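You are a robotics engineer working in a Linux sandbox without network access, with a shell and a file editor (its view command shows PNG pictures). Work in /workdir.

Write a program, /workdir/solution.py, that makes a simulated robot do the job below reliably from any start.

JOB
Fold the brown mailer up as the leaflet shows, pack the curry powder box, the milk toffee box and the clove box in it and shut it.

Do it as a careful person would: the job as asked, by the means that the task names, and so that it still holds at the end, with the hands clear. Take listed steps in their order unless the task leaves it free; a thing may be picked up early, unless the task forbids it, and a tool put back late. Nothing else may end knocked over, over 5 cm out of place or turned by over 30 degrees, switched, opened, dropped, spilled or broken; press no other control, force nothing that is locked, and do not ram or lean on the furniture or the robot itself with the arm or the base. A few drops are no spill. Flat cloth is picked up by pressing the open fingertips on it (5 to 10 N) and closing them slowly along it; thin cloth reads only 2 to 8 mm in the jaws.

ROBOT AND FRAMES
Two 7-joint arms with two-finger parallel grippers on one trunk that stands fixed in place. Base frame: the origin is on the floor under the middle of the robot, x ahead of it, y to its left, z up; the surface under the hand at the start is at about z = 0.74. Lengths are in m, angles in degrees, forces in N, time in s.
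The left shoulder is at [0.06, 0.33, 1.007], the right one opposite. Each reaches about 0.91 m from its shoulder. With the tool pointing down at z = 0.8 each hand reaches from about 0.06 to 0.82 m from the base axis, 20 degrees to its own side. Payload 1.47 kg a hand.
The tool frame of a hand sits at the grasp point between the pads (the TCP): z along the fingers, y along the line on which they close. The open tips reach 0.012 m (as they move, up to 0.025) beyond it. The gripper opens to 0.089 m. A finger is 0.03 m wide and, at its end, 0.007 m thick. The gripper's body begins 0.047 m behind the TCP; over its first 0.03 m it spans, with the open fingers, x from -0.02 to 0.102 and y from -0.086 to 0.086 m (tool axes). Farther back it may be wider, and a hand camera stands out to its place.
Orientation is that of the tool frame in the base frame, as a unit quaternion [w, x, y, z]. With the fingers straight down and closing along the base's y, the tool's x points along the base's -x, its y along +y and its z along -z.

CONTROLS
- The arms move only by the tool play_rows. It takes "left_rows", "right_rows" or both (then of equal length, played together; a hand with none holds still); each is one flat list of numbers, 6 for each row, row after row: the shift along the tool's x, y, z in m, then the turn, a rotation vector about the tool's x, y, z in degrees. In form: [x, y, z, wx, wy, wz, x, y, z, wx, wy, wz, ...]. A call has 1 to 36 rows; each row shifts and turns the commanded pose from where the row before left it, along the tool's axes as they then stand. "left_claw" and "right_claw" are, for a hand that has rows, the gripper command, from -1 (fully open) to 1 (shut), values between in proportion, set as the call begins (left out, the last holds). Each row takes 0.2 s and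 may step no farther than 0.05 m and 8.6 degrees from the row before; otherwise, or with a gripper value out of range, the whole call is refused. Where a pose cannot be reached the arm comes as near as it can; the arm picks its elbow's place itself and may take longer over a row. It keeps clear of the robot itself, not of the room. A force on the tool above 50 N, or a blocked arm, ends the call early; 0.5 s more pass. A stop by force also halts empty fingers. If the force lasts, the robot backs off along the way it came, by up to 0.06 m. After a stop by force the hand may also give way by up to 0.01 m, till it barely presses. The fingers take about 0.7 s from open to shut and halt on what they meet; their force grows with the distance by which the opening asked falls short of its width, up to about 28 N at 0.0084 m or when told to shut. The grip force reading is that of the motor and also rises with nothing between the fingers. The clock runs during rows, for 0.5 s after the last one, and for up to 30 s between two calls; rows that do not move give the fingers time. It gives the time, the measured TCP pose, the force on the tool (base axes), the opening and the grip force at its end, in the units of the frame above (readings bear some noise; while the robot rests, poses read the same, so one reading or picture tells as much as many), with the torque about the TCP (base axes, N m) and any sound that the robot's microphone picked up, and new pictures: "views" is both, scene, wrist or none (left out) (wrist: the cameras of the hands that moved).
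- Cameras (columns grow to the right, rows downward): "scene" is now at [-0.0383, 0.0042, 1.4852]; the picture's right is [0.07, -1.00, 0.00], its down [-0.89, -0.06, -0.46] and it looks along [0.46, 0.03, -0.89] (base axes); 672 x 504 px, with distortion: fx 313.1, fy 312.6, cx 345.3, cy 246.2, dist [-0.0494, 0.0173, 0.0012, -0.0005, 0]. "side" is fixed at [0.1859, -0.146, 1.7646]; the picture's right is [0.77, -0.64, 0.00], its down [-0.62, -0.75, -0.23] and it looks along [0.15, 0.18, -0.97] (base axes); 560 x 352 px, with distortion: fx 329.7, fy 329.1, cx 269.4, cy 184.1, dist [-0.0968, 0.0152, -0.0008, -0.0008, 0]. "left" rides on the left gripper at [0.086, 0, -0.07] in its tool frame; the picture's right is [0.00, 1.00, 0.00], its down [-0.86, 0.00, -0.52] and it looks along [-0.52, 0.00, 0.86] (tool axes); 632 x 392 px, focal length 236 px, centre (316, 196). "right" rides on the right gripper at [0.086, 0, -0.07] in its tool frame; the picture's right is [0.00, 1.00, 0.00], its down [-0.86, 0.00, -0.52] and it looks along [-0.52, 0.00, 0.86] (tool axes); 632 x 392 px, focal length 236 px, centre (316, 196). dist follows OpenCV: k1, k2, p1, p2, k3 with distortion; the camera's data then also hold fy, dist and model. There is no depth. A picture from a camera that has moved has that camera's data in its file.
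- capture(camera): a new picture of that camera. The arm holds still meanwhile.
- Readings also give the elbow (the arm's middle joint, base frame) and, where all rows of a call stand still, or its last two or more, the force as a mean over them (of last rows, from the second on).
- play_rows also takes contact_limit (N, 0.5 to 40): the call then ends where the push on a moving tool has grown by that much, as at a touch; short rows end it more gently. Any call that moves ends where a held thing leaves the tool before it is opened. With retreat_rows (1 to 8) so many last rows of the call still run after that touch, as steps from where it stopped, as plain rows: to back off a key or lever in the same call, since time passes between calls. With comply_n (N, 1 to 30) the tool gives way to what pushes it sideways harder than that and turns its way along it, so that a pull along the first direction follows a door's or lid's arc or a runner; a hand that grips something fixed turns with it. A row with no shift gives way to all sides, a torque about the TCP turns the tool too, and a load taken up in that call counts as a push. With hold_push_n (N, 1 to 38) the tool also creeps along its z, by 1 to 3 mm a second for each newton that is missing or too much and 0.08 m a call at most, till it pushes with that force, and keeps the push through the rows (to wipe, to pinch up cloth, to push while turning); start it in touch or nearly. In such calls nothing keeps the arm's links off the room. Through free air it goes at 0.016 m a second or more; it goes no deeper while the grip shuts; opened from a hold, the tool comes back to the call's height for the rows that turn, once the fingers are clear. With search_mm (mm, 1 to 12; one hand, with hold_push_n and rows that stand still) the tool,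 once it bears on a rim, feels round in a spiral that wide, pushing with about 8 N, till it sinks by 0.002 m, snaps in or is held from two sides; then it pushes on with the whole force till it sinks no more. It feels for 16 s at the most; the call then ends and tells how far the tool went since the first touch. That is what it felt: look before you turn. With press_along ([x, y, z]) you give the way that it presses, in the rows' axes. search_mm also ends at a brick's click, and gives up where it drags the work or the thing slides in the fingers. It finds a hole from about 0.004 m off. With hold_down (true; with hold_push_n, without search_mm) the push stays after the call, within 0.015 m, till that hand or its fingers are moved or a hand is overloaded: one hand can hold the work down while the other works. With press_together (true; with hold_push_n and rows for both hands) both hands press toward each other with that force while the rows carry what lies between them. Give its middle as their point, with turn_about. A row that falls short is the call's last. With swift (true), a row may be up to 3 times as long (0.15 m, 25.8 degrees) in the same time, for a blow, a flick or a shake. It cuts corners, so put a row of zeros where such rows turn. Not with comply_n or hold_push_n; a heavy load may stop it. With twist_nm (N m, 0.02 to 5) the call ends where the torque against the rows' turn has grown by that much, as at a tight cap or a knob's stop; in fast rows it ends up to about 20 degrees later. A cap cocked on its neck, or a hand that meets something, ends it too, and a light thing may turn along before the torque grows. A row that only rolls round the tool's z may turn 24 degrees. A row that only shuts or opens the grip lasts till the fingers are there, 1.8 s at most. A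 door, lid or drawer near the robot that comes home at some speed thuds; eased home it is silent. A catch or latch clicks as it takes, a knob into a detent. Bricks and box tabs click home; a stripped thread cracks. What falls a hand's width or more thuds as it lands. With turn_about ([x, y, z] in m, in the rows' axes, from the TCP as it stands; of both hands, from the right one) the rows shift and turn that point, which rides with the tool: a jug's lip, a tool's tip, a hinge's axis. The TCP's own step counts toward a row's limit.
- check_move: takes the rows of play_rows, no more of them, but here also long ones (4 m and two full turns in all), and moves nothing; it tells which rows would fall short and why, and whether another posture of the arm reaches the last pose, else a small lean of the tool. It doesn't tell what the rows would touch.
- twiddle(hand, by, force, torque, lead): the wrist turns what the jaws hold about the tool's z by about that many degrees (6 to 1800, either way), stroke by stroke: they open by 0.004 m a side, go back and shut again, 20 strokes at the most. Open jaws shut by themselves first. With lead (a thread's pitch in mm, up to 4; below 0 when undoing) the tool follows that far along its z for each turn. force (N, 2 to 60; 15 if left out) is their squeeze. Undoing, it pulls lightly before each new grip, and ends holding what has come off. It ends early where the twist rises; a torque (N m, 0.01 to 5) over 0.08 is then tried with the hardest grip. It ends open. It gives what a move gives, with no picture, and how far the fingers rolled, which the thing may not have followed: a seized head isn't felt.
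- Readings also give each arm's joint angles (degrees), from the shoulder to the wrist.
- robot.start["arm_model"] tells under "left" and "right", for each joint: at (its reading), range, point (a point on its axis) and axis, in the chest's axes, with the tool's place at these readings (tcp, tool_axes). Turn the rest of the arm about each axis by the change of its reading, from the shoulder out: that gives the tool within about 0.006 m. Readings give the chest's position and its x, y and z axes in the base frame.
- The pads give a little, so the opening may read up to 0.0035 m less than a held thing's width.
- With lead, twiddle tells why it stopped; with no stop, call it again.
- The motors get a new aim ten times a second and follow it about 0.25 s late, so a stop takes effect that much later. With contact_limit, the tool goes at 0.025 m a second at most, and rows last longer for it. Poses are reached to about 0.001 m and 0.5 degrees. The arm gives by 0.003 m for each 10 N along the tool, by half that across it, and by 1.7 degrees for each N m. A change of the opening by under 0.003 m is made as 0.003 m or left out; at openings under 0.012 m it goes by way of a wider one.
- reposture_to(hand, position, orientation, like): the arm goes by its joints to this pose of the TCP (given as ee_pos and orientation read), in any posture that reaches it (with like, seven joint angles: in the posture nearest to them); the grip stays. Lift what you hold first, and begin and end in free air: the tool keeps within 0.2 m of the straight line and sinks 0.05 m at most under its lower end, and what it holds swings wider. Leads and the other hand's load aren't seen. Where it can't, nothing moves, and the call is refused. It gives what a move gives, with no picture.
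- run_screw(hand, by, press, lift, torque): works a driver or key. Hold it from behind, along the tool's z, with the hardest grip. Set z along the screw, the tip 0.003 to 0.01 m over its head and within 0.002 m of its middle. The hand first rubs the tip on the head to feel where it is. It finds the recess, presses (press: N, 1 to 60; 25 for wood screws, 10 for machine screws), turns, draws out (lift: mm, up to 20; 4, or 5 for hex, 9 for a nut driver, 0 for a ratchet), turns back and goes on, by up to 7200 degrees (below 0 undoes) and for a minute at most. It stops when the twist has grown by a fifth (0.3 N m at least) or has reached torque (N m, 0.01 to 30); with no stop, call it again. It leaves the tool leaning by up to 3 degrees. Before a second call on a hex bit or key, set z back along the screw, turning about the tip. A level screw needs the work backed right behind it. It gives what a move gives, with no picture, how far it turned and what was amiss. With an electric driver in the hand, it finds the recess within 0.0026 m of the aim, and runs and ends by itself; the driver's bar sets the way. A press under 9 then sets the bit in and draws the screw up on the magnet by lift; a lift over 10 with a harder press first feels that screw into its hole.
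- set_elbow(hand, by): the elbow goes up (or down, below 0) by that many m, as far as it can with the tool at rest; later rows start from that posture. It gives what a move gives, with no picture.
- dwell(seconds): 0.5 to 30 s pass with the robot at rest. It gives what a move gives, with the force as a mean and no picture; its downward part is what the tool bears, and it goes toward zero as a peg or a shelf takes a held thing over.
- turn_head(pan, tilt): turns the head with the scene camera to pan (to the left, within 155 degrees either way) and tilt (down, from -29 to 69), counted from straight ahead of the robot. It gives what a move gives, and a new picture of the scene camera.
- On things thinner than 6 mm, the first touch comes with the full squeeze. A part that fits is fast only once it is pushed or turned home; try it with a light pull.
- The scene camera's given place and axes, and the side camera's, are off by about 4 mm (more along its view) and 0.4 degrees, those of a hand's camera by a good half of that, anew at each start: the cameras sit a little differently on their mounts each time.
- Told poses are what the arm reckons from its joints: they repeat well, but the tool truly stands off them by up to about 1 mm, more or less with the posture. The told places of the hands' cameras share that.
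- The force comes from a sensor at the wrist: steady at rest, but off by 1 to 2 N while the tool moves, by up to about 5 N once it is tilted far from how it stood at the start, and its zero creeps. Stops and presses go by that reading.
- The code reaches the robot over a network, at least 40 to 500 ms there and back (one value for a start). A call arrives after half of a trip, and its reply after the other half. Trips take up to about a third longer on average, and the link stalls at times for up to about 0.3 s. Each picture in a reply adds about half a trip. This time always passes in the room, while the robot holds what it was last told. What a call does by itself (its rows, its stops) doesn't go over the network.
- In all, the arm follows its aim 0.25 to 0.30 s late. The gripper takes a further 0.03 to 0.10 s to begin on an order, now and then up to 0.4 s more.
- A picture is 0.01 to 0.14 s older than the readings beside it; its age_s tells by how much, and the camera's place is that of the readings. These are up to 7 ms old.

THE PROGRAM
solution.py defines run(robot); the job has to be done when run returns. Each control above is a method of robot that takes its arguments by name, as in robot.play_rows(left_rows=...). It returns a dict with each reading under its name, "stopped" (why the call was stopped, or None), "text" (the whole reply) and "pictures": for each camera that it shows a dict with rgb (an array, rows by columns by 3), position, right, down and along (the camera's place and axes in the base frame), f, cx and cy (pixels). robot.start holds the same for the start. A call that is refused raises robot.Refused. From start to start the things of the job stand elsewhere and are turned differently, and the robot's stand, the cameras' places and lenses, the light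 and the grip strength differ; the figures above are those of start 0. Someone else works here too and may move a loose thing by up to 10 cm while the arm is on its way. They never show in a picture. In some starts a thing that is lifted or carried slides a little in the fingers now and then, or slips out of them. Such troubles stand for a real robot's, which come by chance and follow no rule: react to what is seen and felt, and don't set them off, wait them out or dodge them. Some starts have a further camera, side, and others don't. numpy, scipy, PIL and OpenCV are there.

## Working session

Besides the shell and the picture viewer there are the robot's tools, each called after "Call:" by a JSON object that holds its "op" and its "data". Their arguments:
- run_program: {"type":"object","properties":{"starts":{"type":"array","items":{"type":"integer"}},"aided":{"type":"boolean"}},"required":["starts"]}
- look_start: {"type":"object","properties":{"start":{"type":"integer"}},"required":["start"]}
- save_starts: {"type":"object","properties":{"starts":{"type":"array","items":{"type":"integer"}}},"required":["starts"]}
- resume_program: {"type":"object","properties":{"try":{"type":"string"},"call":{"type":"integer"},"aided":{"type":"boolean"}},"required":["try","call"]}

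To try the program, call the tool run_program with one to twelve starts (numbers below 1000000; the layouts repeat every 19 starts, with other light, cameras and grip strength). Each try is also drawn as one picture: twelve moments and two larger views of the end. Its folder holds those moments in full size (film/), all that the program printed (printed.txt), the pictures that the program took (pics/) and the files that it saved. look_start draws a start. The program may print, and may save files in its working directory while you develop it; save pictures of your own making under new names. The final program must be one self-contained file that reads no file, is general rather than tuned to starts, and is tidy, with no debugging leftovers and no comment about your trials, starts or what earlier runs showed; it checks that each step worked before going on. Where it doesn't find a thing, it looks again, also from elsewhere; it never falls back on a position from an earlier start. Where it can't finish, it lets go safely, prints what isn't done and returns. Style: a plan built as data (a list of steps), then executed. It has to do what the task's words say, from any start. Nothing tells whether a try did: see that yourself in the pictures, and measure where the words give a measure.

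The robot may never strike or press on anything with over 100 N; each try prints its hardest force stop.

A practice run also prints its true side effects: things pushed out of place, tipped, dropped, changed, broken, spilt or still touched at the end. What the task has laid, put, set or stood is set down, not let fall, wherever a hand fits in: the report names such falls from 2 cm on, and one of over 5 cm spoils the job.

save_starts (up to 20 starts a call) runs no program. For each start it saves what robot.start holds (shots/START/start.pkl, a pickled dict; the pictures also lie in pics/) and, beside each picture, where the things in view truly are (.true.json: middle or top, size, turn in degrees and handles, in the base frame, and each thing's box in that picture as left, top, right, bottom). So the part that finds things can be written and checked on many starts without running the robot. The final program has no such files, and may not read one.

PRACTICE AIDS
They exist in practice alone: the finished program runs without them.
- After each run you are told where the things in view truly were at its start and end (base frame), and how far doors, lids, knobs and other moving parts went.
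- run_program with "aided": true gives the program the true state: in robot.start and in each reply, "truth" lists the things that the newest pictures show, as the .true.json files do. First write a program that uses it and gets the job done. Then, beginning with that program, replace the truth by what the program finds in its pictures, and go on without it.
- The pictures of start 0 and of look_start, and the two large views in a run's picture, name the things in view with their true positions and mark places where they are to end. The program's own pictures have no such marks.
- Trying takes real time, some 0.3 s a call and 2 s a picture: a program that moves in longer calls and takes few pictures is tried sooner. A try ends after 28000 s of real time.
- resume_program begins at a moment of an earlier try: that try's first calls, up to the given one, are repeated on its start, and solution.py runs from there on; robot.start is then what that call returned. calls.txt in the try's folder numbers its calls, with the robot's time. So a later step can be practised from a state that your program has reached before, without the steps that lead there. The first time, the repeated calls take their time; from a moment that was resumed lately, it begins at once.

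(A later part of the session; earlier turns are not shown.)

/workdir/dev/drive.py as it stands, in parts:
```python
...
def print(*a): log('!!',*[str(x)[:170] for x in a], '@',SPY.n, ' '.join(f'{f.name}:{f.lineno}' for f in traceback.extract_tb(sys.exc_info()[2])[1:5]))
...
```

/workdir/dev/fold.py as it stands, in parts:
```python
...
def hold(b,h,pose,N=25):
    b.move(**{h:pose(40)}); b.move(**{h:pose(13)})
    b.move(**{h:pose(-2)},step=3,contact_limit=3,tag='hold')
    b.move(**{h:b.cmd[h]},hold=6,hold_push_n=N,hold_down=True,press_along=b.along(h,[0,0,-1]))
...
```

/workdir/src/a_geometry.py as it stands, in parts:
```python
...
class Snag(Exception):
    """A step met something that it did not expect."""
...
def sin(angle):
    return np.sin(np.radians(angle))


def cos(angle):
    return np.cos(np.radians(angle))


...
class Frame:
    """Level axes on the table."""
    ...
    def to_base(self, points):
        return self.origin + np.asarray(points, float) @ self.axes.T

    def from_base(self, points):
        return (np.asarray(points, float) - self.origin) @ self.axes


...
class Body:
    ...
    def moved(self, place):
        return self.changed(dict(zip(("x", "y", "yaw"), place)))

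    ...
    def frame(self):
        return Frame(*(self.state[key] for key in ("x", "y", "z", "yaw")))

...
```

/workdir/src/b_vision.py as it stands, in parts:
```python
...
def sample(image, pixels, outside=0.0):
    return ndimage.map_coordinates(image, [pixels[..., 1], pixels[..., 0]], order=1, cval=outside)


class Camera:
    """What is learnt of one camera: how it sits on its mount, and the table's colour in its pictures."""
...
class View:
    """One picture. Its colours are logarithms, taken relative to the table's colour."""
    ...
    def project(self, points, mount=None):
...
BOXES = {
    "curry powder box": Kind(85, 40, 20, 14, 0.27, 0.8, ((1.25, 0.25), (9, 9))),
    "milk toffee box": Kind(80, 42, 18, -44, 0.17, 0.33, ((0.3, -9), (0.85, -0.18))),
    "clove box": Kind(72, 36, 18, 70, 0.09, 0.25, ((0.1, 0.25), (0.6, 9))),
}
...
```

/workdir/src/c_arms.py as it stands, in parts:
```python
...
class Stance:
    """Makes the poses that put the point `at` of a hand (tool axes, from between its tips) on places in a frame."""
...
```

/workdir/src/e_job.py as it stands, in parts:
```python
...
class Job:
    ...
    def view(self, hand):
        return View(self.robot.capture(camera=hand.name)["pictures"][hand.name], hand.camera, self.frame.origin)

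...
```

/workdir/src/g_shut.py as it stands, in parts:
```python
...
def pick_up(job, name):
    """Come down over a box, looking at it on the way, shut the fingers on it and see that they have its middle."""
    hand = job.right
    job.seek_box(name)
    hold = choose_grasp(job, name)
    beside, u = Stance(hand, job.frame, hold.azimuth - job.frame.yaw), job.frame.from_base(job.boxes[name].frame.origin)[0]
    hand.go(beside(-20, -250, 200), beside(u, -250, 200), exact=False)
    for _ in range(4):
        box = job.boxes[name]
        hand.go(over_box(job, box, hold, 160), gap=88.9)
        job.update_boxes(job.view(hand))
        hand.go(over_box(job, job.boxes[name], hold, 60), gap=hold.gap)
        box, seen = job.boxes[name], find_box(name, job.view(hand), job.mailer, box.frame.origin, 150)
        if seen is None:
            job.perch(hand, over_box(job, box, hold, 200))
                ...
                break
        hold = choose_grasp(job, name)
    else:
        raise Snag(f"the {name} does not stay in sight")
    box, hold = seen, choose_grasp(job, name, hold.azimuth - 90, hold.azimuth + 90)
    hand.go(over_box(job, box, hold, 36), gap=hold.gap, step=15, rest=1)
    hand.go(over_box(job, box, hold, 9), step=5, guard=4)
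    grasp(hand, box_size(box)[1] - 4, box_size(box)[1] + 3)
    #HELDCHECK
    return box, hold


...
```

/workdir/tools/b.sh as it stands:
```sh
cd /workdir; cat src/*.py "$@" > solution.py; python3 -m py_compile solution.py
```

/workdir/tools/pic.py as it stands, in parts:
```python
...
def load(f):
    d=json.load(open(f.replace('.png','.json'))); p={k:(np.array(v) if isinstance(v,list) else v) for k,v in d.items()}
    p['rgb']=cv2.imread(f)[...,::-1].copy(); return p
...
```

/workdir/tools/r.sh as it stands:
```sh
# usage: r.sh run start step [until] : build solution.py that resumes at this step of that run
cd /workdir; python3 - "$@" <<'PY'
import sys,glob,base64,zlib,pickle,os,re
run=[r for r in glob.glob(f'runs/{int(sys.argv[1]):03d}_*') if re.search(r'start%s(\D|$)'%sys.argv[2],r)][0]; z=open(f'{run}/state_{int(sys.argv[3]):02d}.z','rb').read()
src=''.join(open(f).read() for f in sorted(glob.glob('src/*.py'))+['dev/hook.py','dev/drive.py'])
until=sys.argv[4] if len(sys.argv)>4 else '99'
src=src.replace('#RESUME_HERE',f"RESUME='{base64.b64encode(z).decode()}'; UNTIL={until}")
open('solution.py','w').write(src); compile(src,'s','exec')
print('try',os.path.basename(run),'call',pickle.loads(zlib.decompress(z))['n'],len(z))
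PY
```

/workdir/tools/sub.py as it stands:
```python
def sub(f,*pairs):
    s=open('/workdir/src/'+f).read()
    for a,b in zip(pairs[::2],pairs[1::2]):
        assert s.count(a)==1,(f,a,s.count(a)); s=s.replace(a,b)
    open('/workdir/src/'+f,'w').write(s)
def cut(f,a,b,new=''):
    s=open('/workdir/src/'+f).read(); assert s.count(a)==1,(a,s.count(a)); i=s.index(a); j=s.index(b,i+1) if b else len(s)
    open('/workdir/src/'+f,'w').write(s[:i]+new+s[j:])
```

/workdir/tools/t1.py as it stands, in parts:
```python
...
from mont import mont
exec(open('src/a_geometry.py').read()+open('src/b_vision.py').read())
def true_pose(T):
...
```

```bash
cd /workdir && python3 - <<'E'
exec(open('tools/sub.py').read())
sub('g_shut.py','''    #HELDCHECK
''','''    if not ends_in_place(name, job.view(hand), Frame(*box.frame.origin, hold.azimuth)):
        raise Snag(f"the {name} is not where the fingers expected it")
''','''    beside, u = Stance(hand, job.frame, hold.azimuth - job.frame.yaw), job.frame.from_base(job.boxes[name].frame.origin)[0]
''','''    beside = Stance(hand, job.frame, hold.azimuth - job.frame.yaw)
    u = job.frame.from_base(job.boxes[name].frame.origin)[0]
''','''shut the fingers on it and see that they have its middle."""''','''shut the fingers on it and see that it has not moved."""''')
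s=open('src/b_vision.py').read().rstrip('\n')+'''


def ends_in_place(name, view, frame):
    """Whether a box that should lie at this frame, with its x toward the camera, has its near end there."""
    kind = BOXES[name]
    spots = [[(kind.length / 2 + out, across, 0) for across in range(-8, 9, 2)] for out in (-12, 10)]
    pixels = view.project(frame.to_base(spots))
    end, beyond = np.array([np.median(sample(plane, pixels), 1) for plane in (view.warmth, view.green)]).T
    return end @ [cos(kind.hue), sin(kind.hue)] > kind.full and np.linalg.norm(end - beyond) > kind.full / 2


'''
open('src/b_vision.py','w').write(s)
E
cat > tools/held.py <<'E'
import glob,pickle,os
src=''.join(open(f).read() for f in sorted(glob.glob('/workdir/src/*.py'))); exec(src)
ds=list(range(-70,71,4)); tot=np.zeros(len(ds)); n=0; own=0
for f in sorted(glob.glob('/workdir/runs/078_start*/held.pkl')):
    for e in pickle.load(open(f,'rb')):
        cam=Camera(); cam.__dict__.update(e['cam']); v=View(e['pic'],cam,e['origin'])
        t=e['truth']; c=np.array(t['centre'])*1000 if t else e['box']; c[2]=e['box'][2]
        fr=Frame(*c,e['hold'][0]); n+=1
        own+=ends_in_place(e['name'],v,Frame(*e['box'],e['hold'][0]))
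        tot+=[ends_in_place(e['name'],v,Frame(*fr.to_base([-d,0,0]),e['hold'][0])) for d in ds]
print(n,own,{d:int(t) for d,t in zip(ds,tot)})
E
python3 tools/held.py; sh tools/b.sh; python3 tools/lint.py; cat dev/boxlog.py dev/drive.py
```

```text
72 72 {-70: 1, -66: 1, -62: 1, -58: 1, -54: 0, -50: 0, -46: 0, -42: 0, -38: 0, -34: 0, -30: 0, -26: 0, -22: 0, -18: 0, -14: 0, -10: 51, -6: 72, -2: 72, 2: 72, 6: 72, 10: 63, 14: 3, 18: 5, 22: 2, 26: 1, 30: 0, 34: 0, 38: 0, 42: 0, 46: 0, 50: 0, 54: 0, 58: 0, 62: 0, 66: 0, 70: 0}
unused def run
unused in __init__ {'image'}
[] 0 1737

_find=find_box
def find_box(name,view,mailer,middle,span):
    b=_find(name,view,mailer,middle,span)
    if span==80:
        t=SPY.truth.get(name); log('   HELD',name,b and b.place[:2]-middle[:2],'err',t and b and np.array([*(b.place[:2]-1000*np.array(t['centre'][:2])),wrapped(b.place[2]-t['yaw'],180)]))
    return b
import base64, zlib, traceback
RESUME=None; UNTIL=99
#RESUME_HERE
_locate=Job.locate; _fitted=Job.fitted; _best=Table.best_place; _gauge=Job.gauge; _paths=Arms.paths; _choose=choose_grasp
def print(*a): log('!!',*[str(x)[:170] for x in a], '@',SPY.n, ' '.join(f'{f.name}:{f.lineno}' for f in traceback.extract_tb(sys.exc_info()[2])[1:5]))
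def fitted(self,*a):
    f=_fitted(self,*a); self.lastfit=f; return f
Job.fitted=fitted
def spied(self,hand,doubtful=()):
    try: r=_locate(self,hand,doubtful)
    finally:
        f=self.lastfit; log('   >>',self.robot.n,hand.name[0],f.body.place,'err',self.robot.error(f.body),'sup %.2f'%f.support,np.array([f.doubt[k] for k in('x','y','yaw')]),self.robot.angles())
    return r
Job.locate=spied
def gauge(self,views,choices):
    _gauge(self,views,choices); log('   GAUGE',{k:self.mailer.state[k] for k in choices[0]},self.robot.angles())
Job.gauge=gauge
def best(self,now,needs,fp,boxes,sh):
    g=_best(self,now,needs,fp,boxes,sh); p=np.array([now if g is None else g]); br=self.box_room(boxes)
    log('   PLACE',now,'->',g,'crowding',self.crowding(p,fp,br),self.crowding(p,needs.zones,br),'depth',self.depth(p)); return g
Table.best_place=best
def choose_grasp(job,name,*a):
    h=_choose(job,name,*a); t=job.robot.truth.get(name); b=job.boxes[name]
    log('   GRASP',name,np.array(h),b.place,'err',t and np.array([*(b.place[:2]-1000*np.array(t['centre'][:2])),wrapped(b.place[2]-t['yaw'],180)])); return h
def paths(goals,*a):
    r=_paths(goals,*a)
    for h,p in r.items(): SPY.rows.append((SPY.step,SPY.n,h.name,np.array(p),max(h.gap,h.opening()),xyz(SPY.job.mailer)))
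    return r
Arms.paths=staticmethod(paths)
def snapshot(job):
    t=job.table and dict(job.table.__dict__,grid=job.table.grid[[0,-1]][:,[0,-1]].mean((0,1)),room={k:np.packbits(v<0) for k,v in job.table.room.items()})
    return dict(state=job.mailer.state,table=t,boxes={k:(b.state,box_size(b)) for k,b in job.boxes.items()},packed=job.packed,head=job.head.__dict__,hands={s:(h.camera.__dict__,h.aim,h.gap) for s,h in job.hands.items()})
def restore(job,d):
    job.mailer.state=d['state']; job.packed=d['packed']; job.head.__dict__=d['head']
    if d['table']:
        T=job.table=Table.__new__(Table); T.__dict__=d['table']; T.grid=level_grid(T.grid,600,T.CELL); n=len(T.grid)
        T.room={k:T.distances(np.unpackbits(v)[:n*n].reshape(n,n)>0) for k,v in T.room.items()}
    for k,(st,q) in d['boxes'].items():
        b=Body({"box":Panel(None,(0,0),0,mirrored([(-q[0]/2,q[1]/2),(q[0]/2,q[1]/2)]))},q[2],0); b.state=st; job.boxes[k]=b
    for s,(c,aim,gap) in d['hands'].items(): h=job.hands[s]; h.camera.__dict__=c; h.aim=aim; h.gap=gap; h.resync()
def run(robot):
    global SPY
    SPY=robot=Spy(robot); job=Job(robot); robot.job=job; robot.rows=[]; first=0
    if RESUME:
        d=pickle.loads(zlib.decompress(base64.b64decode(RESUME))); restore(job,d); first=d['step']; robot.n=d['n']
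    try:
        for i,step in list(enumerate(PLAN))[first:UNTIL]:
            open(f'state_{i:02d}.z','wb').write(zlib.compress(pickle.dumps(snapshot(job)|dict(step=i,n=robot.n)))); robot.step=i
            log('==',i,step.name,'n',robot.n,'t %.0f'%job.arms.reply['t'])
            if not carry_out(job,step): log('== GAVE UP',robot.angles()); break
        else: log('== END',robot.angles())
    except Exception as e:
        log('== FAILED',traceback.format_exc()[-700:]); robot.capture(camera='scene'); log(robot.angles())
    pickle.dump(robot.track,open('track.pkl','wb')); pickle.dump(robot.rows,open('rows.pkl','wb'))
```

```bash
cd /workdir && sh tools/r.sh 76 193 7 10
```

```text
try 076_start193 call 387 3077
```

Call:
{"op": "resume_program", "data": {"try": "076_start193", "call": 387, "aided": true}}

```text
start 193: the program ran to its end; ended at 1017 s after 112 calls; force stops 0; side effects: none; picture: runs/079_start193/film.png
truly, at the start (base frame, m): brown mailer middle [0.341, 0.214, 0.741], turned -70.0 degrees; curry powder box middle [0.281, -0.033, 0.75], turned -108.0 degrees; brown mailer inside top [0.345, 0.215, 0.743], turned -70.0 degrees; milk toffee box middle [0.473, -0.087, 0.749], turned 85.0 degrees; clove box middle [0.355, -0.174, 0.749], turned 33.0 degrees; leaflet middle [0.758, 0.219, 0.873], turned -86.0 degrees; brown mailer tuck flap middle [0.58, 0.3, 0.741], turned to -0.0 degrees (shut 90.0, open 0.0); brown mailer lid middle [0.503, 0.273, 0.741], turned to -0.0 degrees (shut 90.0, open 0.0); brown mailer right lid wing middle [0.54, 0.172, 0.741], turned to 0.0 degrees (shut 90.0, open 0.0); brown mailer left lid wing middle [0.468, 0.373, 0.741], turned to 0.0 degrees (shut 90.0, open 0.0); press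 spindle middle [0.495, 0.505, 0.789], turned 0.0 degrees; brown mailer back wall middle [0.423, 0.244, 0.741], turned to -0.0 degrees (shut 90.0, open 0.0); spindle holder middle [0.495, 0.505, 0.766], turned -90.0 degrees; brown mailer right back ear middle [0.462, 0.133, 0.741], turned to 0.0 degrees (shut 90.0, open 0.0); brown mailer left back ear middle [0.382, 0.354, 0.741], turned to 0.0 degrees (shut 90.0, open 0.0); brown mailer right inner wall middle [0.407, 0.032, 0.741], turned to 0.0 degrees (shut 90.0, open 0.0)
truly, at the end (base frame, m): brown mailer middle [0.395, 0.202, 0.741], turned -90.0 degrees; curry powder box middle [0.397, 0.259, 0.753], turned 0.0 degrees; brown mailer inside top [0.399, 0.202, 0.743], turned -90.0 degrees; milk toffee box middle [0.394, 0.146, 0.752], turned -179.0 degrees; clove box middle [0.393, 0.203, 0.752], turned -180.0 degrees; brown mailer left lid wing middle [0.452, 0.31, 0.858], turned to -0.0 degrees (shut 90.0, open 0.0); brown mailer right lid wing middle [0.452, 0.096, 0.858], turned to 0.0 degrees (shut 90.0, open 0.0); brown mailer tuck flap middle [0.452, 0.203, 0.939], turned to 0.9 degrees (shut 90.0, open 0.0); brown mailer right wall top middle [0.395, 0.11, 0.803], turned to 81.7 degrees (shut 90.0, open 0.0); brown mailer left wall top middle [0.394, 0.295, 0.803], turned to 85.9 degrees (shut 90.0, open 0.0); brown mailer lid middle [0.452, 0.203, 0.857], turned to 0.8 degrees (shut 90.0, open 0.0); brown mailer right outer wall middle [0.395, 0.106, 0.772], turned to 89.6 degrees (shut 90.0, open 0.0); brown mailer left outer wall middle [0.394, 0.298, 0.772], turned to 89.5 degrees (shut 90.0, open 0.0); brown mailer right inner wall middle [0.395, 0.113, 0.773], turned to 97.6 degrees (shut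 90.0, open 0.0); brown mailer left inner wall middle [0.394, 0.291, 0.773], turned to 93.4 degrees (shut 90.0, open 0.0); brown mailer front wall middle [0.338, 0.202, 0.772], turned to 89.3 degrees (shut 90.0, open 0.0)
truly, parts that move: brown mailer tuck flap turns from 90 (shut) to 0 (open) degrees: -0 at the start, -0 to 0.9 on the way, 0.9 at the end; brown mailer lid turns from 90 (shut) to 0 (open) degrees: -0 at the start, -0 to 0.8 on the way, 0.8 at the end; brown mailer right lid wing turns from 90 (shut) to 0 (open) degrees: 0 at the start, 0 to 0 on the way, 0 at the end; brown mailer left lid wing turns from 90 (shut) to 0 (open) degrees: 0 at the start, 0 to 0 on the way, -0 at the end; brown mailer back wall turns from 90 (shut) to 0 (open) degrees: -0 at the start, -0 to 89.2 on the way, 89.2 at the end; brown mailer right back ear turns from 90 (shut) to 0 (open) degrees: 0 at the start, 0 to 0 on the way, 0 at the end; brown mailer left back ear turns from 90 (shut) to 0 (open) degrees: 0 at the start, 0 to 89.5 on the way, 89.5 at the end; brown mailer right inner wall turns from 90 (shut) to 0 (open) degrees: 0 at the start, 0 to 97.6 on the way, 97.6 at the end
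```

```bash
cd /workdir && grep -h "^==\|^!!\|>>\|GRASP" runs/079_start193/log.txt | cut -c1-125
```

```text
== 7 pack the curry powder box n 387 t 843
   >> 392 r [370.9 186.4   3.9] err [ 0.3 -0.4  0. ] sup 0.94 [0.2 0.3 0.2] F=89 lI=94 lO=90 lTop=86 rI=98 rO=90 rTop=82
   >> 394 l [371.8 187.1   4.1] err [1.1 0.4 0.2] sup 0.91 [0.2 0.4 0.2] B=89 F=89 lI=94 lO=90 lTop=86
   >> 402 l [395.6 202.6   0.3] err [1.  0.3 0. ] sup 0.96 [0.2 0.4 0.2] B=89 F=89 lI=93 lO=90 lTop=86
   >> 405 r [394.8 202.1   0.1] err [ 0.1 -0.3 -0. ] sup 0.95 [0.2 0.3 0.2] lBE=90 lI=93 lO=90 lTop=86 rI=98 rO=90 rTop=82
   GRASP curry powder box [73.2  0.  60. ] [278.3 -33.2  73.2] err [-1.7 -0.2  0.2]
   GRASP curry powder box [73.  0. 60.] [279.1 -33.9  73. ] err [-0.9 -0.9 -0. ]
   >> 423 l [395.1 202.4   0.4] err [0.5 0.1 0.3] sup 0.95 [0.2 0.4 0.2] lI=93 lO=90 lTop=86 rFE=90 rI=98 rO=90 rTop=82
   >> 425 l [395.3 202.5   0.3] err [0.7 0.2 0.1] sup 0.85 [0.2 0.3 0.2] B=89 F=89 lI=93 lO=90 lTop=86 rI=98 rTop=82
   >> 438 r [394.7 202.4   0. ] err [ 0.   0.1 -0.1] sup 0.98 [0.2 0.3 0.2] lI=93 lO=90 lTop=86 rFE=90 rI=98 rO=90 rTop=82
== 8 pack the milk toffee box n 441 t 928
   >> 442 r [395.8 201.3   0.1] err [ 1.1 -1.1 -0. ] sup 0.98 [0.2 0.3 0.2] lI=93 lO=90 lTop=86 rFE=90 rI=98 rO=90 rTop=82
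   >> 443 r [394.6 201.8   0.1] err [-0.1 -0.5 -0.1] sup 0.98 [0.2 0.3 0.2] lI=93 lO=90 lTop=86 rFE=90 rI=98 rO=90 rTop=82
   GRASP milk toffee box [85.6  0.  62. ] [472.3 -88.3  85.6] err [-0.7 -1.3  0.6]
   GRASP milk toffee box [85.3  0.  62. ] [ 472.9 -146.4   85.3] err [-0.1 -1.4  0.3]
   GRASP milk toffee box [84.8  0.  62. ] [ 472.7 -146.3   84.8] err [-0.3 -1.3 -0.2]
   >> 459 l [395.1 202.5   0.4] err [0.5 0.2 0.3] sup 0.95 [0.2 0.3 0.2] F=89 lI=93 lO=90 lTop=86 rI=98 rO=90 rTop=82
   >> 461 l [395.3 202.7   0.4] err [0.6 0.3 0.3] sup 0.83 [0.2 0.3 0.2] B=89 F=89 lTop=86 rFE=90 rI=98 rO=90 rTop=82
   >> 471 r [394.8 202.    0.2] err [ 0.1 -0.3  0.1] sup 0.97 [0.2 0.3 0.2] lI=93 lO=90 lTop=86 rFE=90 rI=98 rO=90 rTop=82
== 9 pack the clove box n 474 t 977
   >> 475 r [394.8 202.1   0.2] err [ 0.1 -0.3  0.1] sup 0.98 [0.2 0.3 0.2] lI=93 lO=90 lTop=86 rFE=90 rI=98 rO=90 rTop=82
   >> 476 r [394.4 201.8   0.1] err [-0.3 -0.5 -0.1] sup 0.98 [0.2 0.3 0.2] lI=93 lO=90 lTop=86 rFE=90 rI=98 rO=90 rTop=82
   GRASP clove box [33.3  0.  56. ] [ 354.7 -174.3   33.3] err [-0.3 -0.3  0.3]
   GRASP clove box [31.7  0.  56. ] [ 352.6 -176.5   31.7] err [-2.4 -2.5 -1.3]
   >> 488 l [395.4 202.6   0.4] err [0.8 0.4 0.3] sup 0.93 [0.2 0.4 0.2] F=89 lI=93 lO=90 lTop=86 rI=98 rO=90 rTop=82
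   >> 490 l [395.5 202.8   0.3] err [0.9 0.5 0.1] sup 0.82 [0.2 0.3 0.2] B=89 F=89 lI=93 lO=90 lTop=86 rI=98 rTop=82
   >> 496 r [395.2 201.7   0.2] err [ 0.6 -0.6  0. ] sup 0.98 [0.2 0.3 0.2] F=89 lI=93 lO=90 lTop=86 rI=98 rO=90 rTop=82
== END lFE=90 lI=93 lO=90 lTop=86 rI=98 rO=90 rTop=82
```

```bash
cd /workdir && sh tools/b.sh && python3 tools/lint.py && grep -c HELDCHECK solution.py; grep -n "open(\|pickle\|truth\|log(" solution.py; grep -n "#" solution.py | cut -c1-170; cp solution.py keep/solution_080.py; rm -rf keep/src_080; cp -r src keep/src_080; head -30 solution.py
```

```text
unused def run
unused in __init__ {'image'}
[] 0 1737
0
189:        red, green, blue = np.moveaxis(np.log(cv2.GaussianBlur(rgb, (0, 0), 0.9) + 4), 2, 0)
23:# ---------------------------------------------------------------- geometry
57:# A flat piece hinged on its parent at `hinge`; the outline's first axis points away from the hinge.
157:# ---------------------------------------------------------------- vision
343:# A box's size; the way its colour points (from warm to green) and how far it does where pale and where full;
344:# and the least and the most warmth and green that it shows in the shade of the tray.
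403:# ---------------------------------------------------------------- arms
405:# Postures in which the arms work clear of their joints' limits, named by where the elbow is.
617:# ---------------------------------------------------------------- room on the table
619:# A patch of the mailer's frame that must be free from this height up.
621:# A point of the mailer's frame that must lie between these distances from the shoulder on that side.
623:# What a piece of work needs; depth is how far the floor's middle lies behind the table's edge.
626:# Where both arms work well on the mailer (x, y, yaw), and the cost that is borne rather than move it.
742:# ---------------------------------------------------------------- what is known of the job, and looking
925:# ---------------------------------------------------------------- folding the tray
1317:# ---------------------------------------------------------------- packing and shutting
1319:# Balls (x, y, z, radius) in tool axes, from between the tips, that fill the camera and the rest of the half-open hand.
1322:# How a box is taken: the hand's azimuth, its offset along the box toward the camera's side, and the opening.
1325:# The fingertips' height at which a box clears the walls even after it has slid in the fingers.
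1576:# ---------------------------------------------------------------- checks
1654:# ---------------------------------------------------------------- the plan
1679:# The room that a step needs is made first. `elbows` names the postures of the left and the right arm.
1680:# `act` and `check` are a function with its arguments after the job.
"""Fold a card mailer, pack three small boxes in it and shut it.

Lengths are in mm and angles in degrees. The mailer's frame lies under the middle of its floor:
u points to the lid, v to the left and z up from the table. A side is +1 (left) or -1 (right).
"""
import contextlib
import copy
from collections import namedtuple

import cv2
import numpy as np
from scipy import ndimage
from scipy.spatial.transform import Rotation

LEFT, RIGHT = 1, -1
SIDE_NAME = {LEFT: "left", RIGHT: "right"}


class Snag(Exception):
    """A step met something that it did not expect."""


# ---------------------------------------------------------------- geometry

def sin(angle):
    return np.sin(np.radians(angle))


def cos(angle):
    return np.cos(np.radians(angle))
```

Call:
{"op": "run_program", "data": {"starts": [202,203,204,205,206,207,208,209,210,211,212,213]}}

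```text
start 202: the program ran to its end; ended at 1312 s after 640 calls; force stops 0; side effects: none; picture: runs/080_start202/film.png
truly, at the start (base frame, m): brown mailer middle [0.327, 0.093, 0.741], turned -85.0 degrees; curry powder box middle [0.603, -0.201, 0.75], turned 54.0 degrees; brown mailer inside top [0.331, 0.093, 0.743], turned -85.0 degrees; milk toffee box middle [0.497, -0.158, 0.749], turned 41.0 degrees; clove box middle [0.366, -0.199, 0.749], turned 42.0 degrees; cup lid middle [0.535, -0.372, 0.746], turned 90.0 degrees; brown mailer back wall middle [0.414, 0.101, 0.741], turned to -0.0 degrees (shut 90.0, open 0.0); brown mailer left back ear middle [0.402, 0.218, 0.741], turned to 0.0 degrees (shut 90.0, open 0.0); brown mailer left lid wing middle [0.49, 0.215, 0.741], turned to 0.0 degrees (shut 90.0, open 0.0); brown mailer lid middle [0.499, 0.109, 0.741], turned to -0.0 degrees (shut 90.0, open 0.0); cup lid middle [0.617, -0.35, 0.746], turned 90.0 degrees; brown mailer left outer wall middle [0.315, 0.219, 0.741], turned to -0.0 degrees (shut 90.0, open 0.0); cup lid middle [0.531, -0.454, 0.746], turned 90.0 degrees; brown mailer tuck flap middle [0.58, 0.117, 0.741], turned to -0.0 degrees (shut 90.0, open 0.0); brown mailer left wall top middle [0.312, 0.252, 0.741], turned to 0.0 degrees (shut 90.0, open 0.0); brown mailer right lid wing middle [0.51, 0.002, 0.741], turned to 0.0 degrees (shut 90.0, open 0.0)
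truly, at the end (base frame, m): brown mailer middle [0.38, 0.12, 0.741], turned -87.0 degrees; curry powder box middle [0.379, 0.176, 0.753], turned -178.0 degrees; brown mailer inside top [0.384, 0.12, 0.743], turned -87.0 degrees; milk toffee box middle [0.383, 0.063, 0.752], turned -176.0 degrees; clove box middle [0.38, 0.12, 0.752], turned -177.0 degrees; brown mailer right wall top middle [0.385, 0.027, 0.803], turned to 83.5 degrees (shut 90.0, open 0.0); brown mailer left wall top middle [0.375, 0.212, 0.803], turned to 87.4 degrees (shut 90.0, open 0.0); brown mailer right lid wing middle [0.385, 0.035, 0.778], turned to 89.5 degrees (shut 90.0, open 0.0); brown mailer left lid wing middle [0.376, 0.205, 0.778], turned to 89.0 degrees (shut 90.0, open 0.0); brown mailer right outer wall middle [0.385, 0.024, 0.772], turned to 89.6 degrees (shut 90.0, open 0.0); brown mailer right inner wall middle [0.385, 0.031, 0.773], turned to 95.8 degrees (shut 90.0, open 0.0); brown mailer left outer wall middle [0.375, 0.216, 0.772], turned to 89.5 degrees (shut 90.0, open 0.0); brown mailer right front ear middle [0.353, 0.026, 0.771], turned to 89.5 degrees (shut 90.0, open 0.0); brown mailer left inner wall middle [0.376, 0.209, 0.773], turned to 91.9 degrees (shut 90.0, open 0.0); brown mailer left front ear middle [0.344, 0.211, 0.771], turned to 89.5 degrees (shut 90.0, open 0.0); brown mailer right back ear middle [0.416, 0.029, 0.77], turned to 89.5 degrees (shut 90.0, open 0.0)
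truly, parts that move: brown mailer back wall turns from 90 (shut) to 0 (open) degrees: -0 at the start, -0 to 146.5 on the way, 91.2 at the end; brown mailer left back ear turns from 90 (shut) to 0 (open) degrees: 0 at the start, -23.2 to 135.1 on the way, 89.5 at the end; brown mailer left lid wing turns from 90 (shut) to 0 (open) degrees: 0 at the start, -0.1 to 152 on the way, 89 at the end; brown mailer lid turns from 90 (shut) to 0 (open) degrees: -0 at the start, -1.1 to 91.2 on the way, 91.1 at the end; brown mailer left outer wall turns from 90 (shut) to 0 (open) degrees: -0 at the start, -0 to 90.4 on the way, 89.5 at the end; brown mailer tuck flap turns from 90 (shut) to 0 (open) degrees: -0 at the start, -0.1 to 122.2 on the way, 88.5 at the end; brown mailer left wall top turns from 90 (shut) to 0 (open) degrees: 0 at the start, 0 to 98.6 on the way, 87.4 at the end; brown mailer right lid wing turns from 90 (shut) to 0 (open) degrees: 0 at the start, 0 to 152.9 on the way, 89.5 at the end
The mailer is folded, packed and shut.

start 203: the program ran to its end; ended at 1432 s after 624 calls; force stops 0; side effects: none; picture: runs/080_start203/film.png
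truly, at the start (base frame, m): brown mailer middle [0.424, 0.164, 0.741], turned -80.0 degrees; curry powder box middle [0.578, -0.008, 0.75], turned 5.0 degrees; brown mailer inside top [0.428, 0.165, 0.743], turned -80.0 degrees; milk toffee box middle [0.361, -0.134, 0.749], turned 53.0 degrees; clove box middle [0.615, -0.179, 0.749], turned 134.0 degrees; brown mailer back wall middle [0.51, 0.179, 0.741], turned to -0.0 degrees (shut 90.0, open 0.0); brown mailer left outer wall middle [0.402, 0.288, 0.741], turned to -0.0 degrees (shut 90.0, open 0.0); brown mailer left back ear middle [0.488, 0.295, 0.741], turned to 0.0 degrees (shut 90.0, open 0.0); brown mailer front wall middle [0.339, 0.148, 0.741], turned to 0.0 degrees (shut 90.0, open 0.0); brown mailer left wall top middle [0.396, 0.322, 0.741], turned to 0.0 degrees (shut 90.0, open 0.0); brown mailer left front ear middle [0.319, 0.264, 0.741], turned to -0.0 degrees (shut 90.0, open 0.0); brown mailer lid middle [0.594, 0.195, 0.741], turned to -0.0 degrees (shut 90.0, open 0.0); brown mailer right inner wall middle [0.459, -0.027, 0.741], turned to 0.0 degrees (shut 90.0, open 0.0); brown mailer left lid wing middle [0.575, 0.3, 0.741], turned to 0.0 degrees (shut 90.0, open 0.0); brown mailer left inner wall middle [0.39, 0.354, 0.741], turned to 0.0 degrees (shut 90.0, open 0.0); brown mailer right back ear middle [0.53, 0.064, 0.741], turned to 0.0 degrees (shut 90.0, open 0.0)
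truly, at the end (base frame, m): brown mailer middle [0.39, 0.173, 0.741], turned -87.0 degrees; curry powder box middle [0.393, 0.228, 0.753], turned 1.0 degrees; brown mailer inside top [0.394, 0.173, 0.743], turned -87.0 degrees; milk toffee box middle [0.395, 0.117, 0.752], turned -176.0 degrees; clove box middle [0.393, 0.172, 0.752], turned -177.0 degrees; brown mailer left wall top middle [0.386, 0.266, 0.803], turned to 88.5 degrees (shut 90.0, open 0.0); brown mailer right wall top middle [0.395, 0.081, 0.803], turned to 83.1 degrees (shut 90.0, open 0.0); brown mailer left lid wing middle [0.387, 0.257, 0.778], turned to 91.3 degrees (shut 90.0, open 0.0); brown mailer right lid wing middle [0.395, 0.089, 0.778], turned to 89.0 degrees (shut 90.0, open 0.0); brown mailer left outer wall middle [0.386, 0.269, 0.772], turned to 89.5 degrees (shut 90.0, open 0.0); brown mailer left inner wall middle [0.386, 0.262, 0.773], turned to 90.9 degrees (shut 90.0, open 0.0); brown mailer right outer wall middle [0.395, 0.077, 0.772], turned to 89.6 degrees (shut 90.0, open 0.0); brown mailer right inner wall middle [0.395, 0.084, 0.773], turned to 96.2 degrees (shut 90.0, open 0.0); brown mailer left front ear middle [0.354, 0.264, 0.771], turned to 89.5 degrees (shut 90.0, open 0.0); brown mailer right front ear middle [0.363, 0.079, 0.771], turned to 89.5 degrees (shut 90.0, open 0.0); brown mailer left back ear middle [0.417, 0.267, 0.77], turned to 89.5 degrees (shut 90.0, open 0.0)
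truly, parts that move: brown mailer back wall turns from 90 (shut) to 0 (open) degrees: -0 at the start, -0.1 to 145.9 on the way, 91.2 at the end; brown mailer left outer wall turns from 90 (shut) to 0 (open) degrees: -0 at the start, -0 to 90.4 on the way, 89.5 at the end; brown mailer left back ear turns from 90 (shut) to 0 (open) degrees: 0 at the start, -21.2 to 135 on the way, 89.5 at the end; brown mailer front wall turns from 90 (shut) to 0 (open) degrees: 0 at the start, 0 to 142.1 on the way, 89.2 at the end; brown mailer left wall top turns from 90 (shut) to 0 (open) degrees: 0 at the start, 0 to 99.1 on the way, 88.5 at the end; brown mailer left front ear turns from 90 (shut) to 0 (open) degrees: -0 at the start, -15.9 to 136.8 on the way, 89.5 at the end; brown mailer lid turns from 90 (shut) to 0 (open) degrees: -0 at the start, -1.4 to 91.2 on the way, 91.2 at the end; brown mailer right inner wall turns from 90 (shut) to 0 (open) degrees: 0 at the start, 0 to 109.1 on the way, 96.2 at the end
The mailer is folded, packed and shut.

start 204: the program ran to its end; ended at 1413 s after 660 calls; force stops 0; side effects: none; picture: runs/080_start204/film.png
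truly, at the start (base frame, m): brown mailer middle [0.416, 0.275, 0.741], turned -85.0 degrees; curry powder box middle [0.339, -0.041, 0.75], turned 134.0 degrees; brown mailer inside top [0.42, 0.275, 0.743], turned -85.0 degrees; milk toffee box middle [0.583, 0.002, 0.749], turned 22.0 degrees; clove box middle [0.463, -0.034, 0.749], turned -103.0 degrees; press spindle middle [0.545, 0.555, 0.789], turned 0.0 degrees; spindle holder middle [0.545, 0.555, 0.766], turned -90.0 degrees; brown mailer left back ear middle [0.492, 0.399, 0.741], turned to 0.0 degrees (shut 90.0, open 0.0); brown mailer left wall top middle [0.403, 0.435, 0.741], turned to 0.0 degrees (shut 90.0, open 0.0); brown mailer left inner wall middle [0.401, 0.468, 0.741], turned to 0.0 degrees (shut 90.0, open 0.0); brown mailer left outer wall middle [0.406, 0.401, 0.741], turned to -0.0 degrees (shut 90.0, open 0.0); brown mailer right inner wall middle [0.431, 0.082, 0.741], turned to 0.0 degrees (shut 90.0, open 0.0); brown mailer left lid wing middle [0.58, 0.395, 0.741], turned to 0.0 degrees (shut 90.0, open 0.0); wing nut middle [0.425, 0.565, 0.752], turned -70.0 degrees; brown mailer right wall top middle [0.429, 0.115, 0.741], turned to 0.0 degrees (shut 90.0, open 0.0); brown mailer back wall middle [0.503, 0.282, 0.741], turned to -0.0 degrees (shut 90.0, open 0.0)
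truly, at the end (base frame, m): brown mailer middle [0.4, 0.209, 0.741], turned -90.0 degrees; curry powder box middle [0.405, 0.266, 0.753], turned 179.0 degrees; brown mailer inside top [0.404, 0.209, 0.743], turned -90.0 degrees; milk toffee box middle [0.404, 0.153, 0.752], turned 1.0 degrees; clove box middle [0.401, 0.21, 0.752], turned 1.0 degrees; brown mailer right wall top middle [0.4, 0.116, 0.803], turned to 81.8 degrees (shut 90.0, open 0.0); brown mailer left wall top middle [0.399, 0.302, 0.803], turned to 85.2 degrees (shut 90.0, open 0.0); brown mailer left lid wing middle [0.4, 0.293, 0.778], turned to 90.3 degrees (shut 90.0, open 0.0); brown mailer right lid wing middle [0.401, 0.124, 0.778], turned to 89.0 degrees (shut 90.0, open 0.0); brown mailer left outer wall middle [0.399, 0.305, 0.772], turned to 89.6 degrees (shut 90.0, open 0.0); brown mailer right outer wall middle [0.4, 0.113, 0.772], turned to 89.6 degrees (shut 90.0, open 0.0); brown mailer right inner wall middle [0.4, 0.12, 0.773], turned to 97.5 degrees (shut 90.0, open 0.0); brown mailer left inner wall middle [0.399, 0.298, 0.773], turned to 94.1 degrees (shut 90.0, open 0.0); brown mailer left front ear middle [0.367, 0.301, 0.771], turned to 89.5 degrees (shut 90.0, open 0.0); brown mailer right front ear middle [0.368, 0.116, 0.771], turned to 89.5 degrees (shut 90.0, open 0.0); brown mailer right back ear middle [0.431, 0.117, 0.77], turned to 89.5 degrees (shut 90.0, open 0.0)
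truly, parts that move: brown mailer left back ear turns from 90 (shut) to 0 (open) degrees: 0 at the start, -21.9 to 134 on the way, 89.5 at the end; brown mailer left wall top turns from 90 (shut) to 0 (open) degrees: 0 at the start, 0 to 98.3 on the way, 85.2 at the end; brown mailer left inner wall turns from 90 (shut) to 0 (open) degrees: 0 at the start, 0 to 109.8 on the way, 94.1 at the end; brown mailer left outer wall turns from 90 (shut) to 0 (open) degrees: -0 at the start, -0 to 90.4 on the way, 89.6 at the end; brown mailer right inner wall turns from 90 (shut) to 0 (open) degrees: 0 at the start, 0 to 109.1 on the way, 97.5 at the end; brown mailer left lid wing turns from 90 (shut) to 0 (open) degrees: 0 at the start, 0 to 154.1 on the way, 90.3 at the end; brown mailer right wall top turns from 90 (shut) to 0 (open) degrees: 0 at the start, -1.1 to 98.8 on the way, 81.8 at the end; brown mailer back wall turns from 90 (shut) to 0 (open) degrees: -0 at the start, -0.1 to 146 on the way, 91.2 at the end
The mailer is folded, packed and shut.

start 205: the program ran to its end; ended at 1667 s after 802 calls; force stops 3, the hardest at 55 N; side effects: none; picture: runs/080_start205/film.png
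truly, at the start (base frame, m): brown mailer middle [0.377, 0.09, 0.741], turned -70.0 degrees; curry powder box middle [0.277, -0.199, 0.75], turned -104.0 degrees; brown mailer inside top [0.381, 0.092, 0.743], turned -70.0 degrees; milk toffee box middle [0.361, -0.233, 0.749], turned -93.0 degrees; clove box middle [0.497, -0.236, 0.749], turned 50.0 degrees; cup lid middle [0.485, -0.422, 0.746], turned 90.0 degrees; brown mailer right inner wall middle [0.442, -0.092, 0.741], turned to 0.0 degrees (shut 90.0, open 0.0); cup lid middle [0.567, -0.4, 0.746], turned 90.0 degrees; brown mailer right wall top middle [0.431, -0.061, 0.741], turned to 0.0 degrees (shut 90.0, open 0.0); brown mailer right outer wall middle [0.419, -0.029, 0.741], turned to -0.0 degrees (shut 90.0, open 0.0); brown mailer back wall middle [0.459, 0.12, 0.741], turned to -0.0 degrees (shut 90.0, open 0.0); brown mailer front wall middle [0.295, 0.061, 0.741], turned to 0.0 degrees (shut 90.0, open 0.0); cup lid middle [0.481, -0.504, 0.746], turned 90.0 degrees; brown mailer right front ear middle [0.336, -0.049, 0.741], turned to -0.0 degrees (shut 90.0, open 0.0); brown mailer left outer wall middle [0.335, 0.21, 0.741], turned to -0.0 degrees (shut 90.0, open 0.0); brown mailer left back ear middle [0.419, 0.23, 0.741], turned to 0.0 degrees (shut 90.0, open 0.0)
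truly, at the end (base frame, m): brown mailer middle [0.358, 0.077, 0.741], turned -85.0 degrees; curry powder box middle [0.359, 0.132, 0.753], turned 3.0 degrees; brown mailer inside top [0.362, 0.077, 0.743], turned -85.0 degrees; milk toffee box middle [0.366, 0.023, 0.752], turned 8.0 degrees; clove box middle [0.36, 0.078, 0.752], turned -175.0 degrees; brown mailer left wall top middle [0.351, 0.169, 0.803], turned to 85.9 degrees (shut 90.0, open 0.0); brown mailer right wall top middle [0.366, -0.016, 0.803], turned to 86.1 degrees (shut 90.0, open 0.0); brown mailer left lid wing middle [0.352, 0.161, 0.778], turned to 91.1 degrees (shut 90.0, open 0.0); brown mailer right lid wing middle [0.365, -0.007, 0.778], turned to 91.6 degrees (shut 90.0, open 0.0); brown mailer left outer wall middle [0.35, 0.172, 0.772], turned to 89.6 degrees (shut 90.0, open 0.0); brown mailer right outer wall middle [0.366, -0.019, 0.772], turned to 89.6 degrees (shut 90.0, open 0.0); brown mailer left inner wall middle [0.351, 0.165, 0.773], turned to 93.5 degrees (shut 90.0, open 0.0); brown mailer right inner wall middle [0.365, -0.012, 0.773], turned to 93.2 degrees (shut 90.0, open 0.0); brown mailer left front ear middle [0.319, 0.166, 0.771], turned to 89.5 degrees (shut 90.0, open 0.0); brown mailer right front ear middle [0.334, -0.018, 0.771], turned to 89.5 degrees (shut 90.0, open 0.0); brown mailer left back ear middle [0.381, 0.172, 0.77], turned to 89.5 degrees (shut 90.0, open 0.0)
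truly, parts that move: brown mailer right inner wall turns from 90 (shut) to 0 (open) degrees: 0 at the start, 0 to 99.1 on the way, 93.2 at the end; brown mailer right wall top turns from 90 (shut) to 0 (open) degrees: 0 at the start, -1.3 to 98.4 on the way, 86.1 at the end; brown mailer right outer wall turns from 90 (shut) to 0 (open) degrees: -0 at the start, -2.6 to 90.4 on the way, 89.6 at the end; brown mailer back wall turns from 90 (shut) to 0 (open) degrees: -0 at the start, -0.1 to 146.2 on the way, 91.2 at the end; brown mailer front wall turns from 90 (shut) to 0 (open) degrees: 0 at the start, 0 to 144.5 on the way, 89.2 at the end; brown mailer right front ear turns from 90 (shut) to 0 (open) degrees: -0 at the start, -22.4 to 135.9 on the way, 89.5 at the end; brown mailer left outer wall turns from 90 (shut) to 0 (open) degrees: -0 at the start, -0 to 90.4 on the way, 89.6 at the end; brown mailer left back ear turns from 90 (shut) to 0 (open) degrees: 0 at the start, -22.2 to 134.6 on the way, 89.5 at the end
raise the back wall: stopped in row 8 (right hand): the force on the tool passed its limit at 54 N (the readings are from after the stop); the commanded pose is now the measured one
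raise the back wall: stopped in row 7 (right hand): the force on the tool passed its limit at 55 N (the readings are from after the stop); the commanded pose is now the measured one
raise the back wall: stopped in row 8 (right hand): the force on the tool passed its limit at 53 N (the readings are from after the stop); the commanded pose is now the measured one
fold and lock the right wall: stopped in row 5 (right hand): the force on the tool changed by as much as was asked; the commanded pose now lies on the row's line, as far along as the tool got
The mailer is folded, packed and shut.

start 206: the program ran to its end; ended at 1462 s after 680 calls; force stops 0; side effects: none; picture: runs/080_start206/film.png
truly, at the start (base frame, m): brown mailer middle [0.393, 0.182, 0.741], turned -68.0 degrees; curry powder box middle [0.267, -0.065, 0.75], turned 118.0 degrees; brown mailer inside top [0.397, 0.183, 0.743], turned -68.0 degrees; milk toffee box middle [0.37, -0.109, 0.749], turned 32.0 degrees; clove box middle [0.499, -0.144, 0.749], turned 53.0 degrees; brown mailer right inner wall middle [0.465, 0.002, 0.742], turned to 0.0 degrees (shut 90.0, open 0.0); brown mailer back wall middle [0.474, 0.214, 0.741], turned to -0.0 degrees (shut 90.0, open 0.0); brown mailer right wall top middle [0.453, 0.033, 0.741], turned to -0.0 degrees (shut 90.0, open 0.0); brown mailer left outer wall middle [0.346, 0.299, 0.741], turned to -0.0 degrees (shut 90.0, open 0.0); brown mailer front wall middle [0.313, 0.149, 0.741], turned to 0.0 degrees (shut 90.0, open 0.0); brown mailer left back ear middle [0.429, 0.322, 0.741], turned to 0.0 degrees (shut 90.0, open 0.0); brown mailer right outer wall middle [0.44, 0.064, 0.741], turned to 0.0 degrees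 (shut 90.0, open 0.0); cup lid middle [0.567, -0.3, 0.746], turned 90.0 degrees; brown mailer right back ear middle [0.516, 0.104, 0.741], turned to 0.0 degrees (shut 90.0, open 0.0); brown mailer lid middle [0.553, 0.246, 0.741], turned to -0.0 degrees (shut 90.0, open 0.0); cup lid middle [0.485, -0.322, 0.746], turned 90.0 degrees
truly, at the end (base frame, m): brown mailer middle [0.39, 0.211, 0.741], turned -101.0 degrees; curry powder box middle [0.405, 0.265, 0.753], turned 169.0 degrees; brown mailer inside top [0.394, 0.21, 0.743], turned -101.0 degrees; milk toffee box middle [0.379, 0.156, 0.752], turned 170.0 degrees; clove box middle [0.388, 0.211, 0.752], turned 170.0 degrees; brown mailer left wall top middle [0.408, 0.302, 0.803], turned to 85.9 degrees (shut 90.0, open 0.0); brown mailer right wall top middle [0.372, 0.12, 0.803], turned to 83.9 degrees (shut 90.0, open 0.0); brown mailer left lid wing middle [0.407, 0.294, 0.778], turned to 89.9 degrees (shut 90.0, open 0.0); brown mailer right lid wing middle [0.374, 0.128, 0.778], turned to 89.1 degrees (shut 90.0, open 0.0); brown mailer left outer wall middle [0.408, 0.305, 0.772], turned to 89.6 degrees (shut 90.0, open 0.0); brown mailer left inner wall middle [0.407, 0.298, 0.773], turned to 93.4 degrees (shut 90.0, open 0.0); brown mailer right outer wall middle [0.372, 0.117, 0.772], turned to 89.6 degrees (shut 90.0, open 0.0); brown mailer left front ear middle [0.376, 0.308, 0.771], turned to 89.5 degrees (shut 90.0, open 0.0); brown mailer right inner wall middle [0.373, 0.124, 0.773], turned to 95.4 degrees (shut 90.0, open 0.0); brown mailer right front ear middle [0.341, 0.126, 0.771], turned to 89.5 degrees (shut 90.0, open 0.0); brown mailer left back ear middle [0.438, 0.296, 0.77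], turned to 89.5 degrees (shut 90.0, open 0.0)
truly, parts that move: brown mailer right inner wall turns from 90 (shut) to 0 (open) degrees: 0 at the start, 0 to 109.6 on the way, 95.4 at the end; brown mailer back wall turns from 90 (shut) to 0 (open) degrees: -0 at the start, -0 to 146.1 on the way, 91.2 at the end; brown mailer right wall top turns from 90 (shut) to 0 (open) degrees: -0 at the start, -1.1 to 98.4 on the way, 83.9 at the end; brown mailer left outer wall turns from 90 (shut) to 0 (open) degrees: -0 at the start, -0 to 90.4 on the way, 89.6 at the end; brown mailer front wall turns from 90 (shut) to 0 (open) degrees: 0 at the start, 0 to 142.5 on the way, 89.2 at the end; brown mailer left back ear turns from 90 (shut) to 0 (open) degrees: 0 at the start, -22.1 to 131.2 on the way, 89.5 at the end; brown mailer right outer wall turns from 90 (shut) to 0 (open) degrees: 0 at the start, -2.3 to 90.4 on the way, 89.6 at the end; brown mailer right back ear turns from 90 (shut) to 0 (open) degrees: 0 at the start, -22.1 to 133.1 on the way, 89.5 at the end
The mailer is folded, packed and shut.

start 207: the program ran to its end; ended at 1426 s after 694 calls; force stops 0; side effects: none; picture: runs/080_start207/film.png
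truly, at the start (base frame, m): brown mailer middle [0.432, 0.142, 0.741], turned -71.0 degrees; curry powder box middle [0.397, -0.117, 0.75], turned -73.0 degrees; brown mailer inside top [0.436, 0.143, 0.743], turned -71.0 degrees; milk toffee box middle [0.516, -0.129, 0.749], turned -123.0 degrees; clove box middle [0.647, -0.103, 0.749], turned 175.0 degrees; brown mailer left back ear middle [0.475, 0.281, 0.741], turned to 0.0 degrees (shut 90.0, open 0.0); brown mailer back wall middle [0.515, 0.17, 0.741], turned to -0.0 degrees (shut 90.0, open 0.0); brown mailer left outer wall middle [0.391, 0.261, 0.741], turned to -0.0 degrees (shut 90.0, open 0.0); brown mailer left wall top middle [0.38, 0.293, 0.741], turned to 0.0 degrees (shut 90.0, open 0.0); brown mailer left lid wing middle [0.561, 0.3, 0.741], turned to 0.0 degrees (shut 90.0, open 0.0); brown mailer lid middle [0.595, 0.198, 0.741], turned to -0.0 degrees (shut 90.0, open 0.0); brown mailer left inner wall middle [0.369, 0.325, 0.741], turned to 0.0 degrees (shut 90.0, open 0.0); brown mailer left front ear middle [0.313, 0.225, 0.741], turned to -0.0 degrees (shut 90.0, open 0.0); brown mailer front wall middle [0.35, 0.113, 0.741], turned to 0.0 degrees (shut 90.0, open 0.0); brown mailer right back ear middle [0.552, 0.059, 0.741], turned to 0.0 degrees (shut 90.0, open 0.0); brown mailer tuck flap middle [0.673, 0.225, 0.741], turned to -0.0 degrees (shut 90.0, open 0.0)
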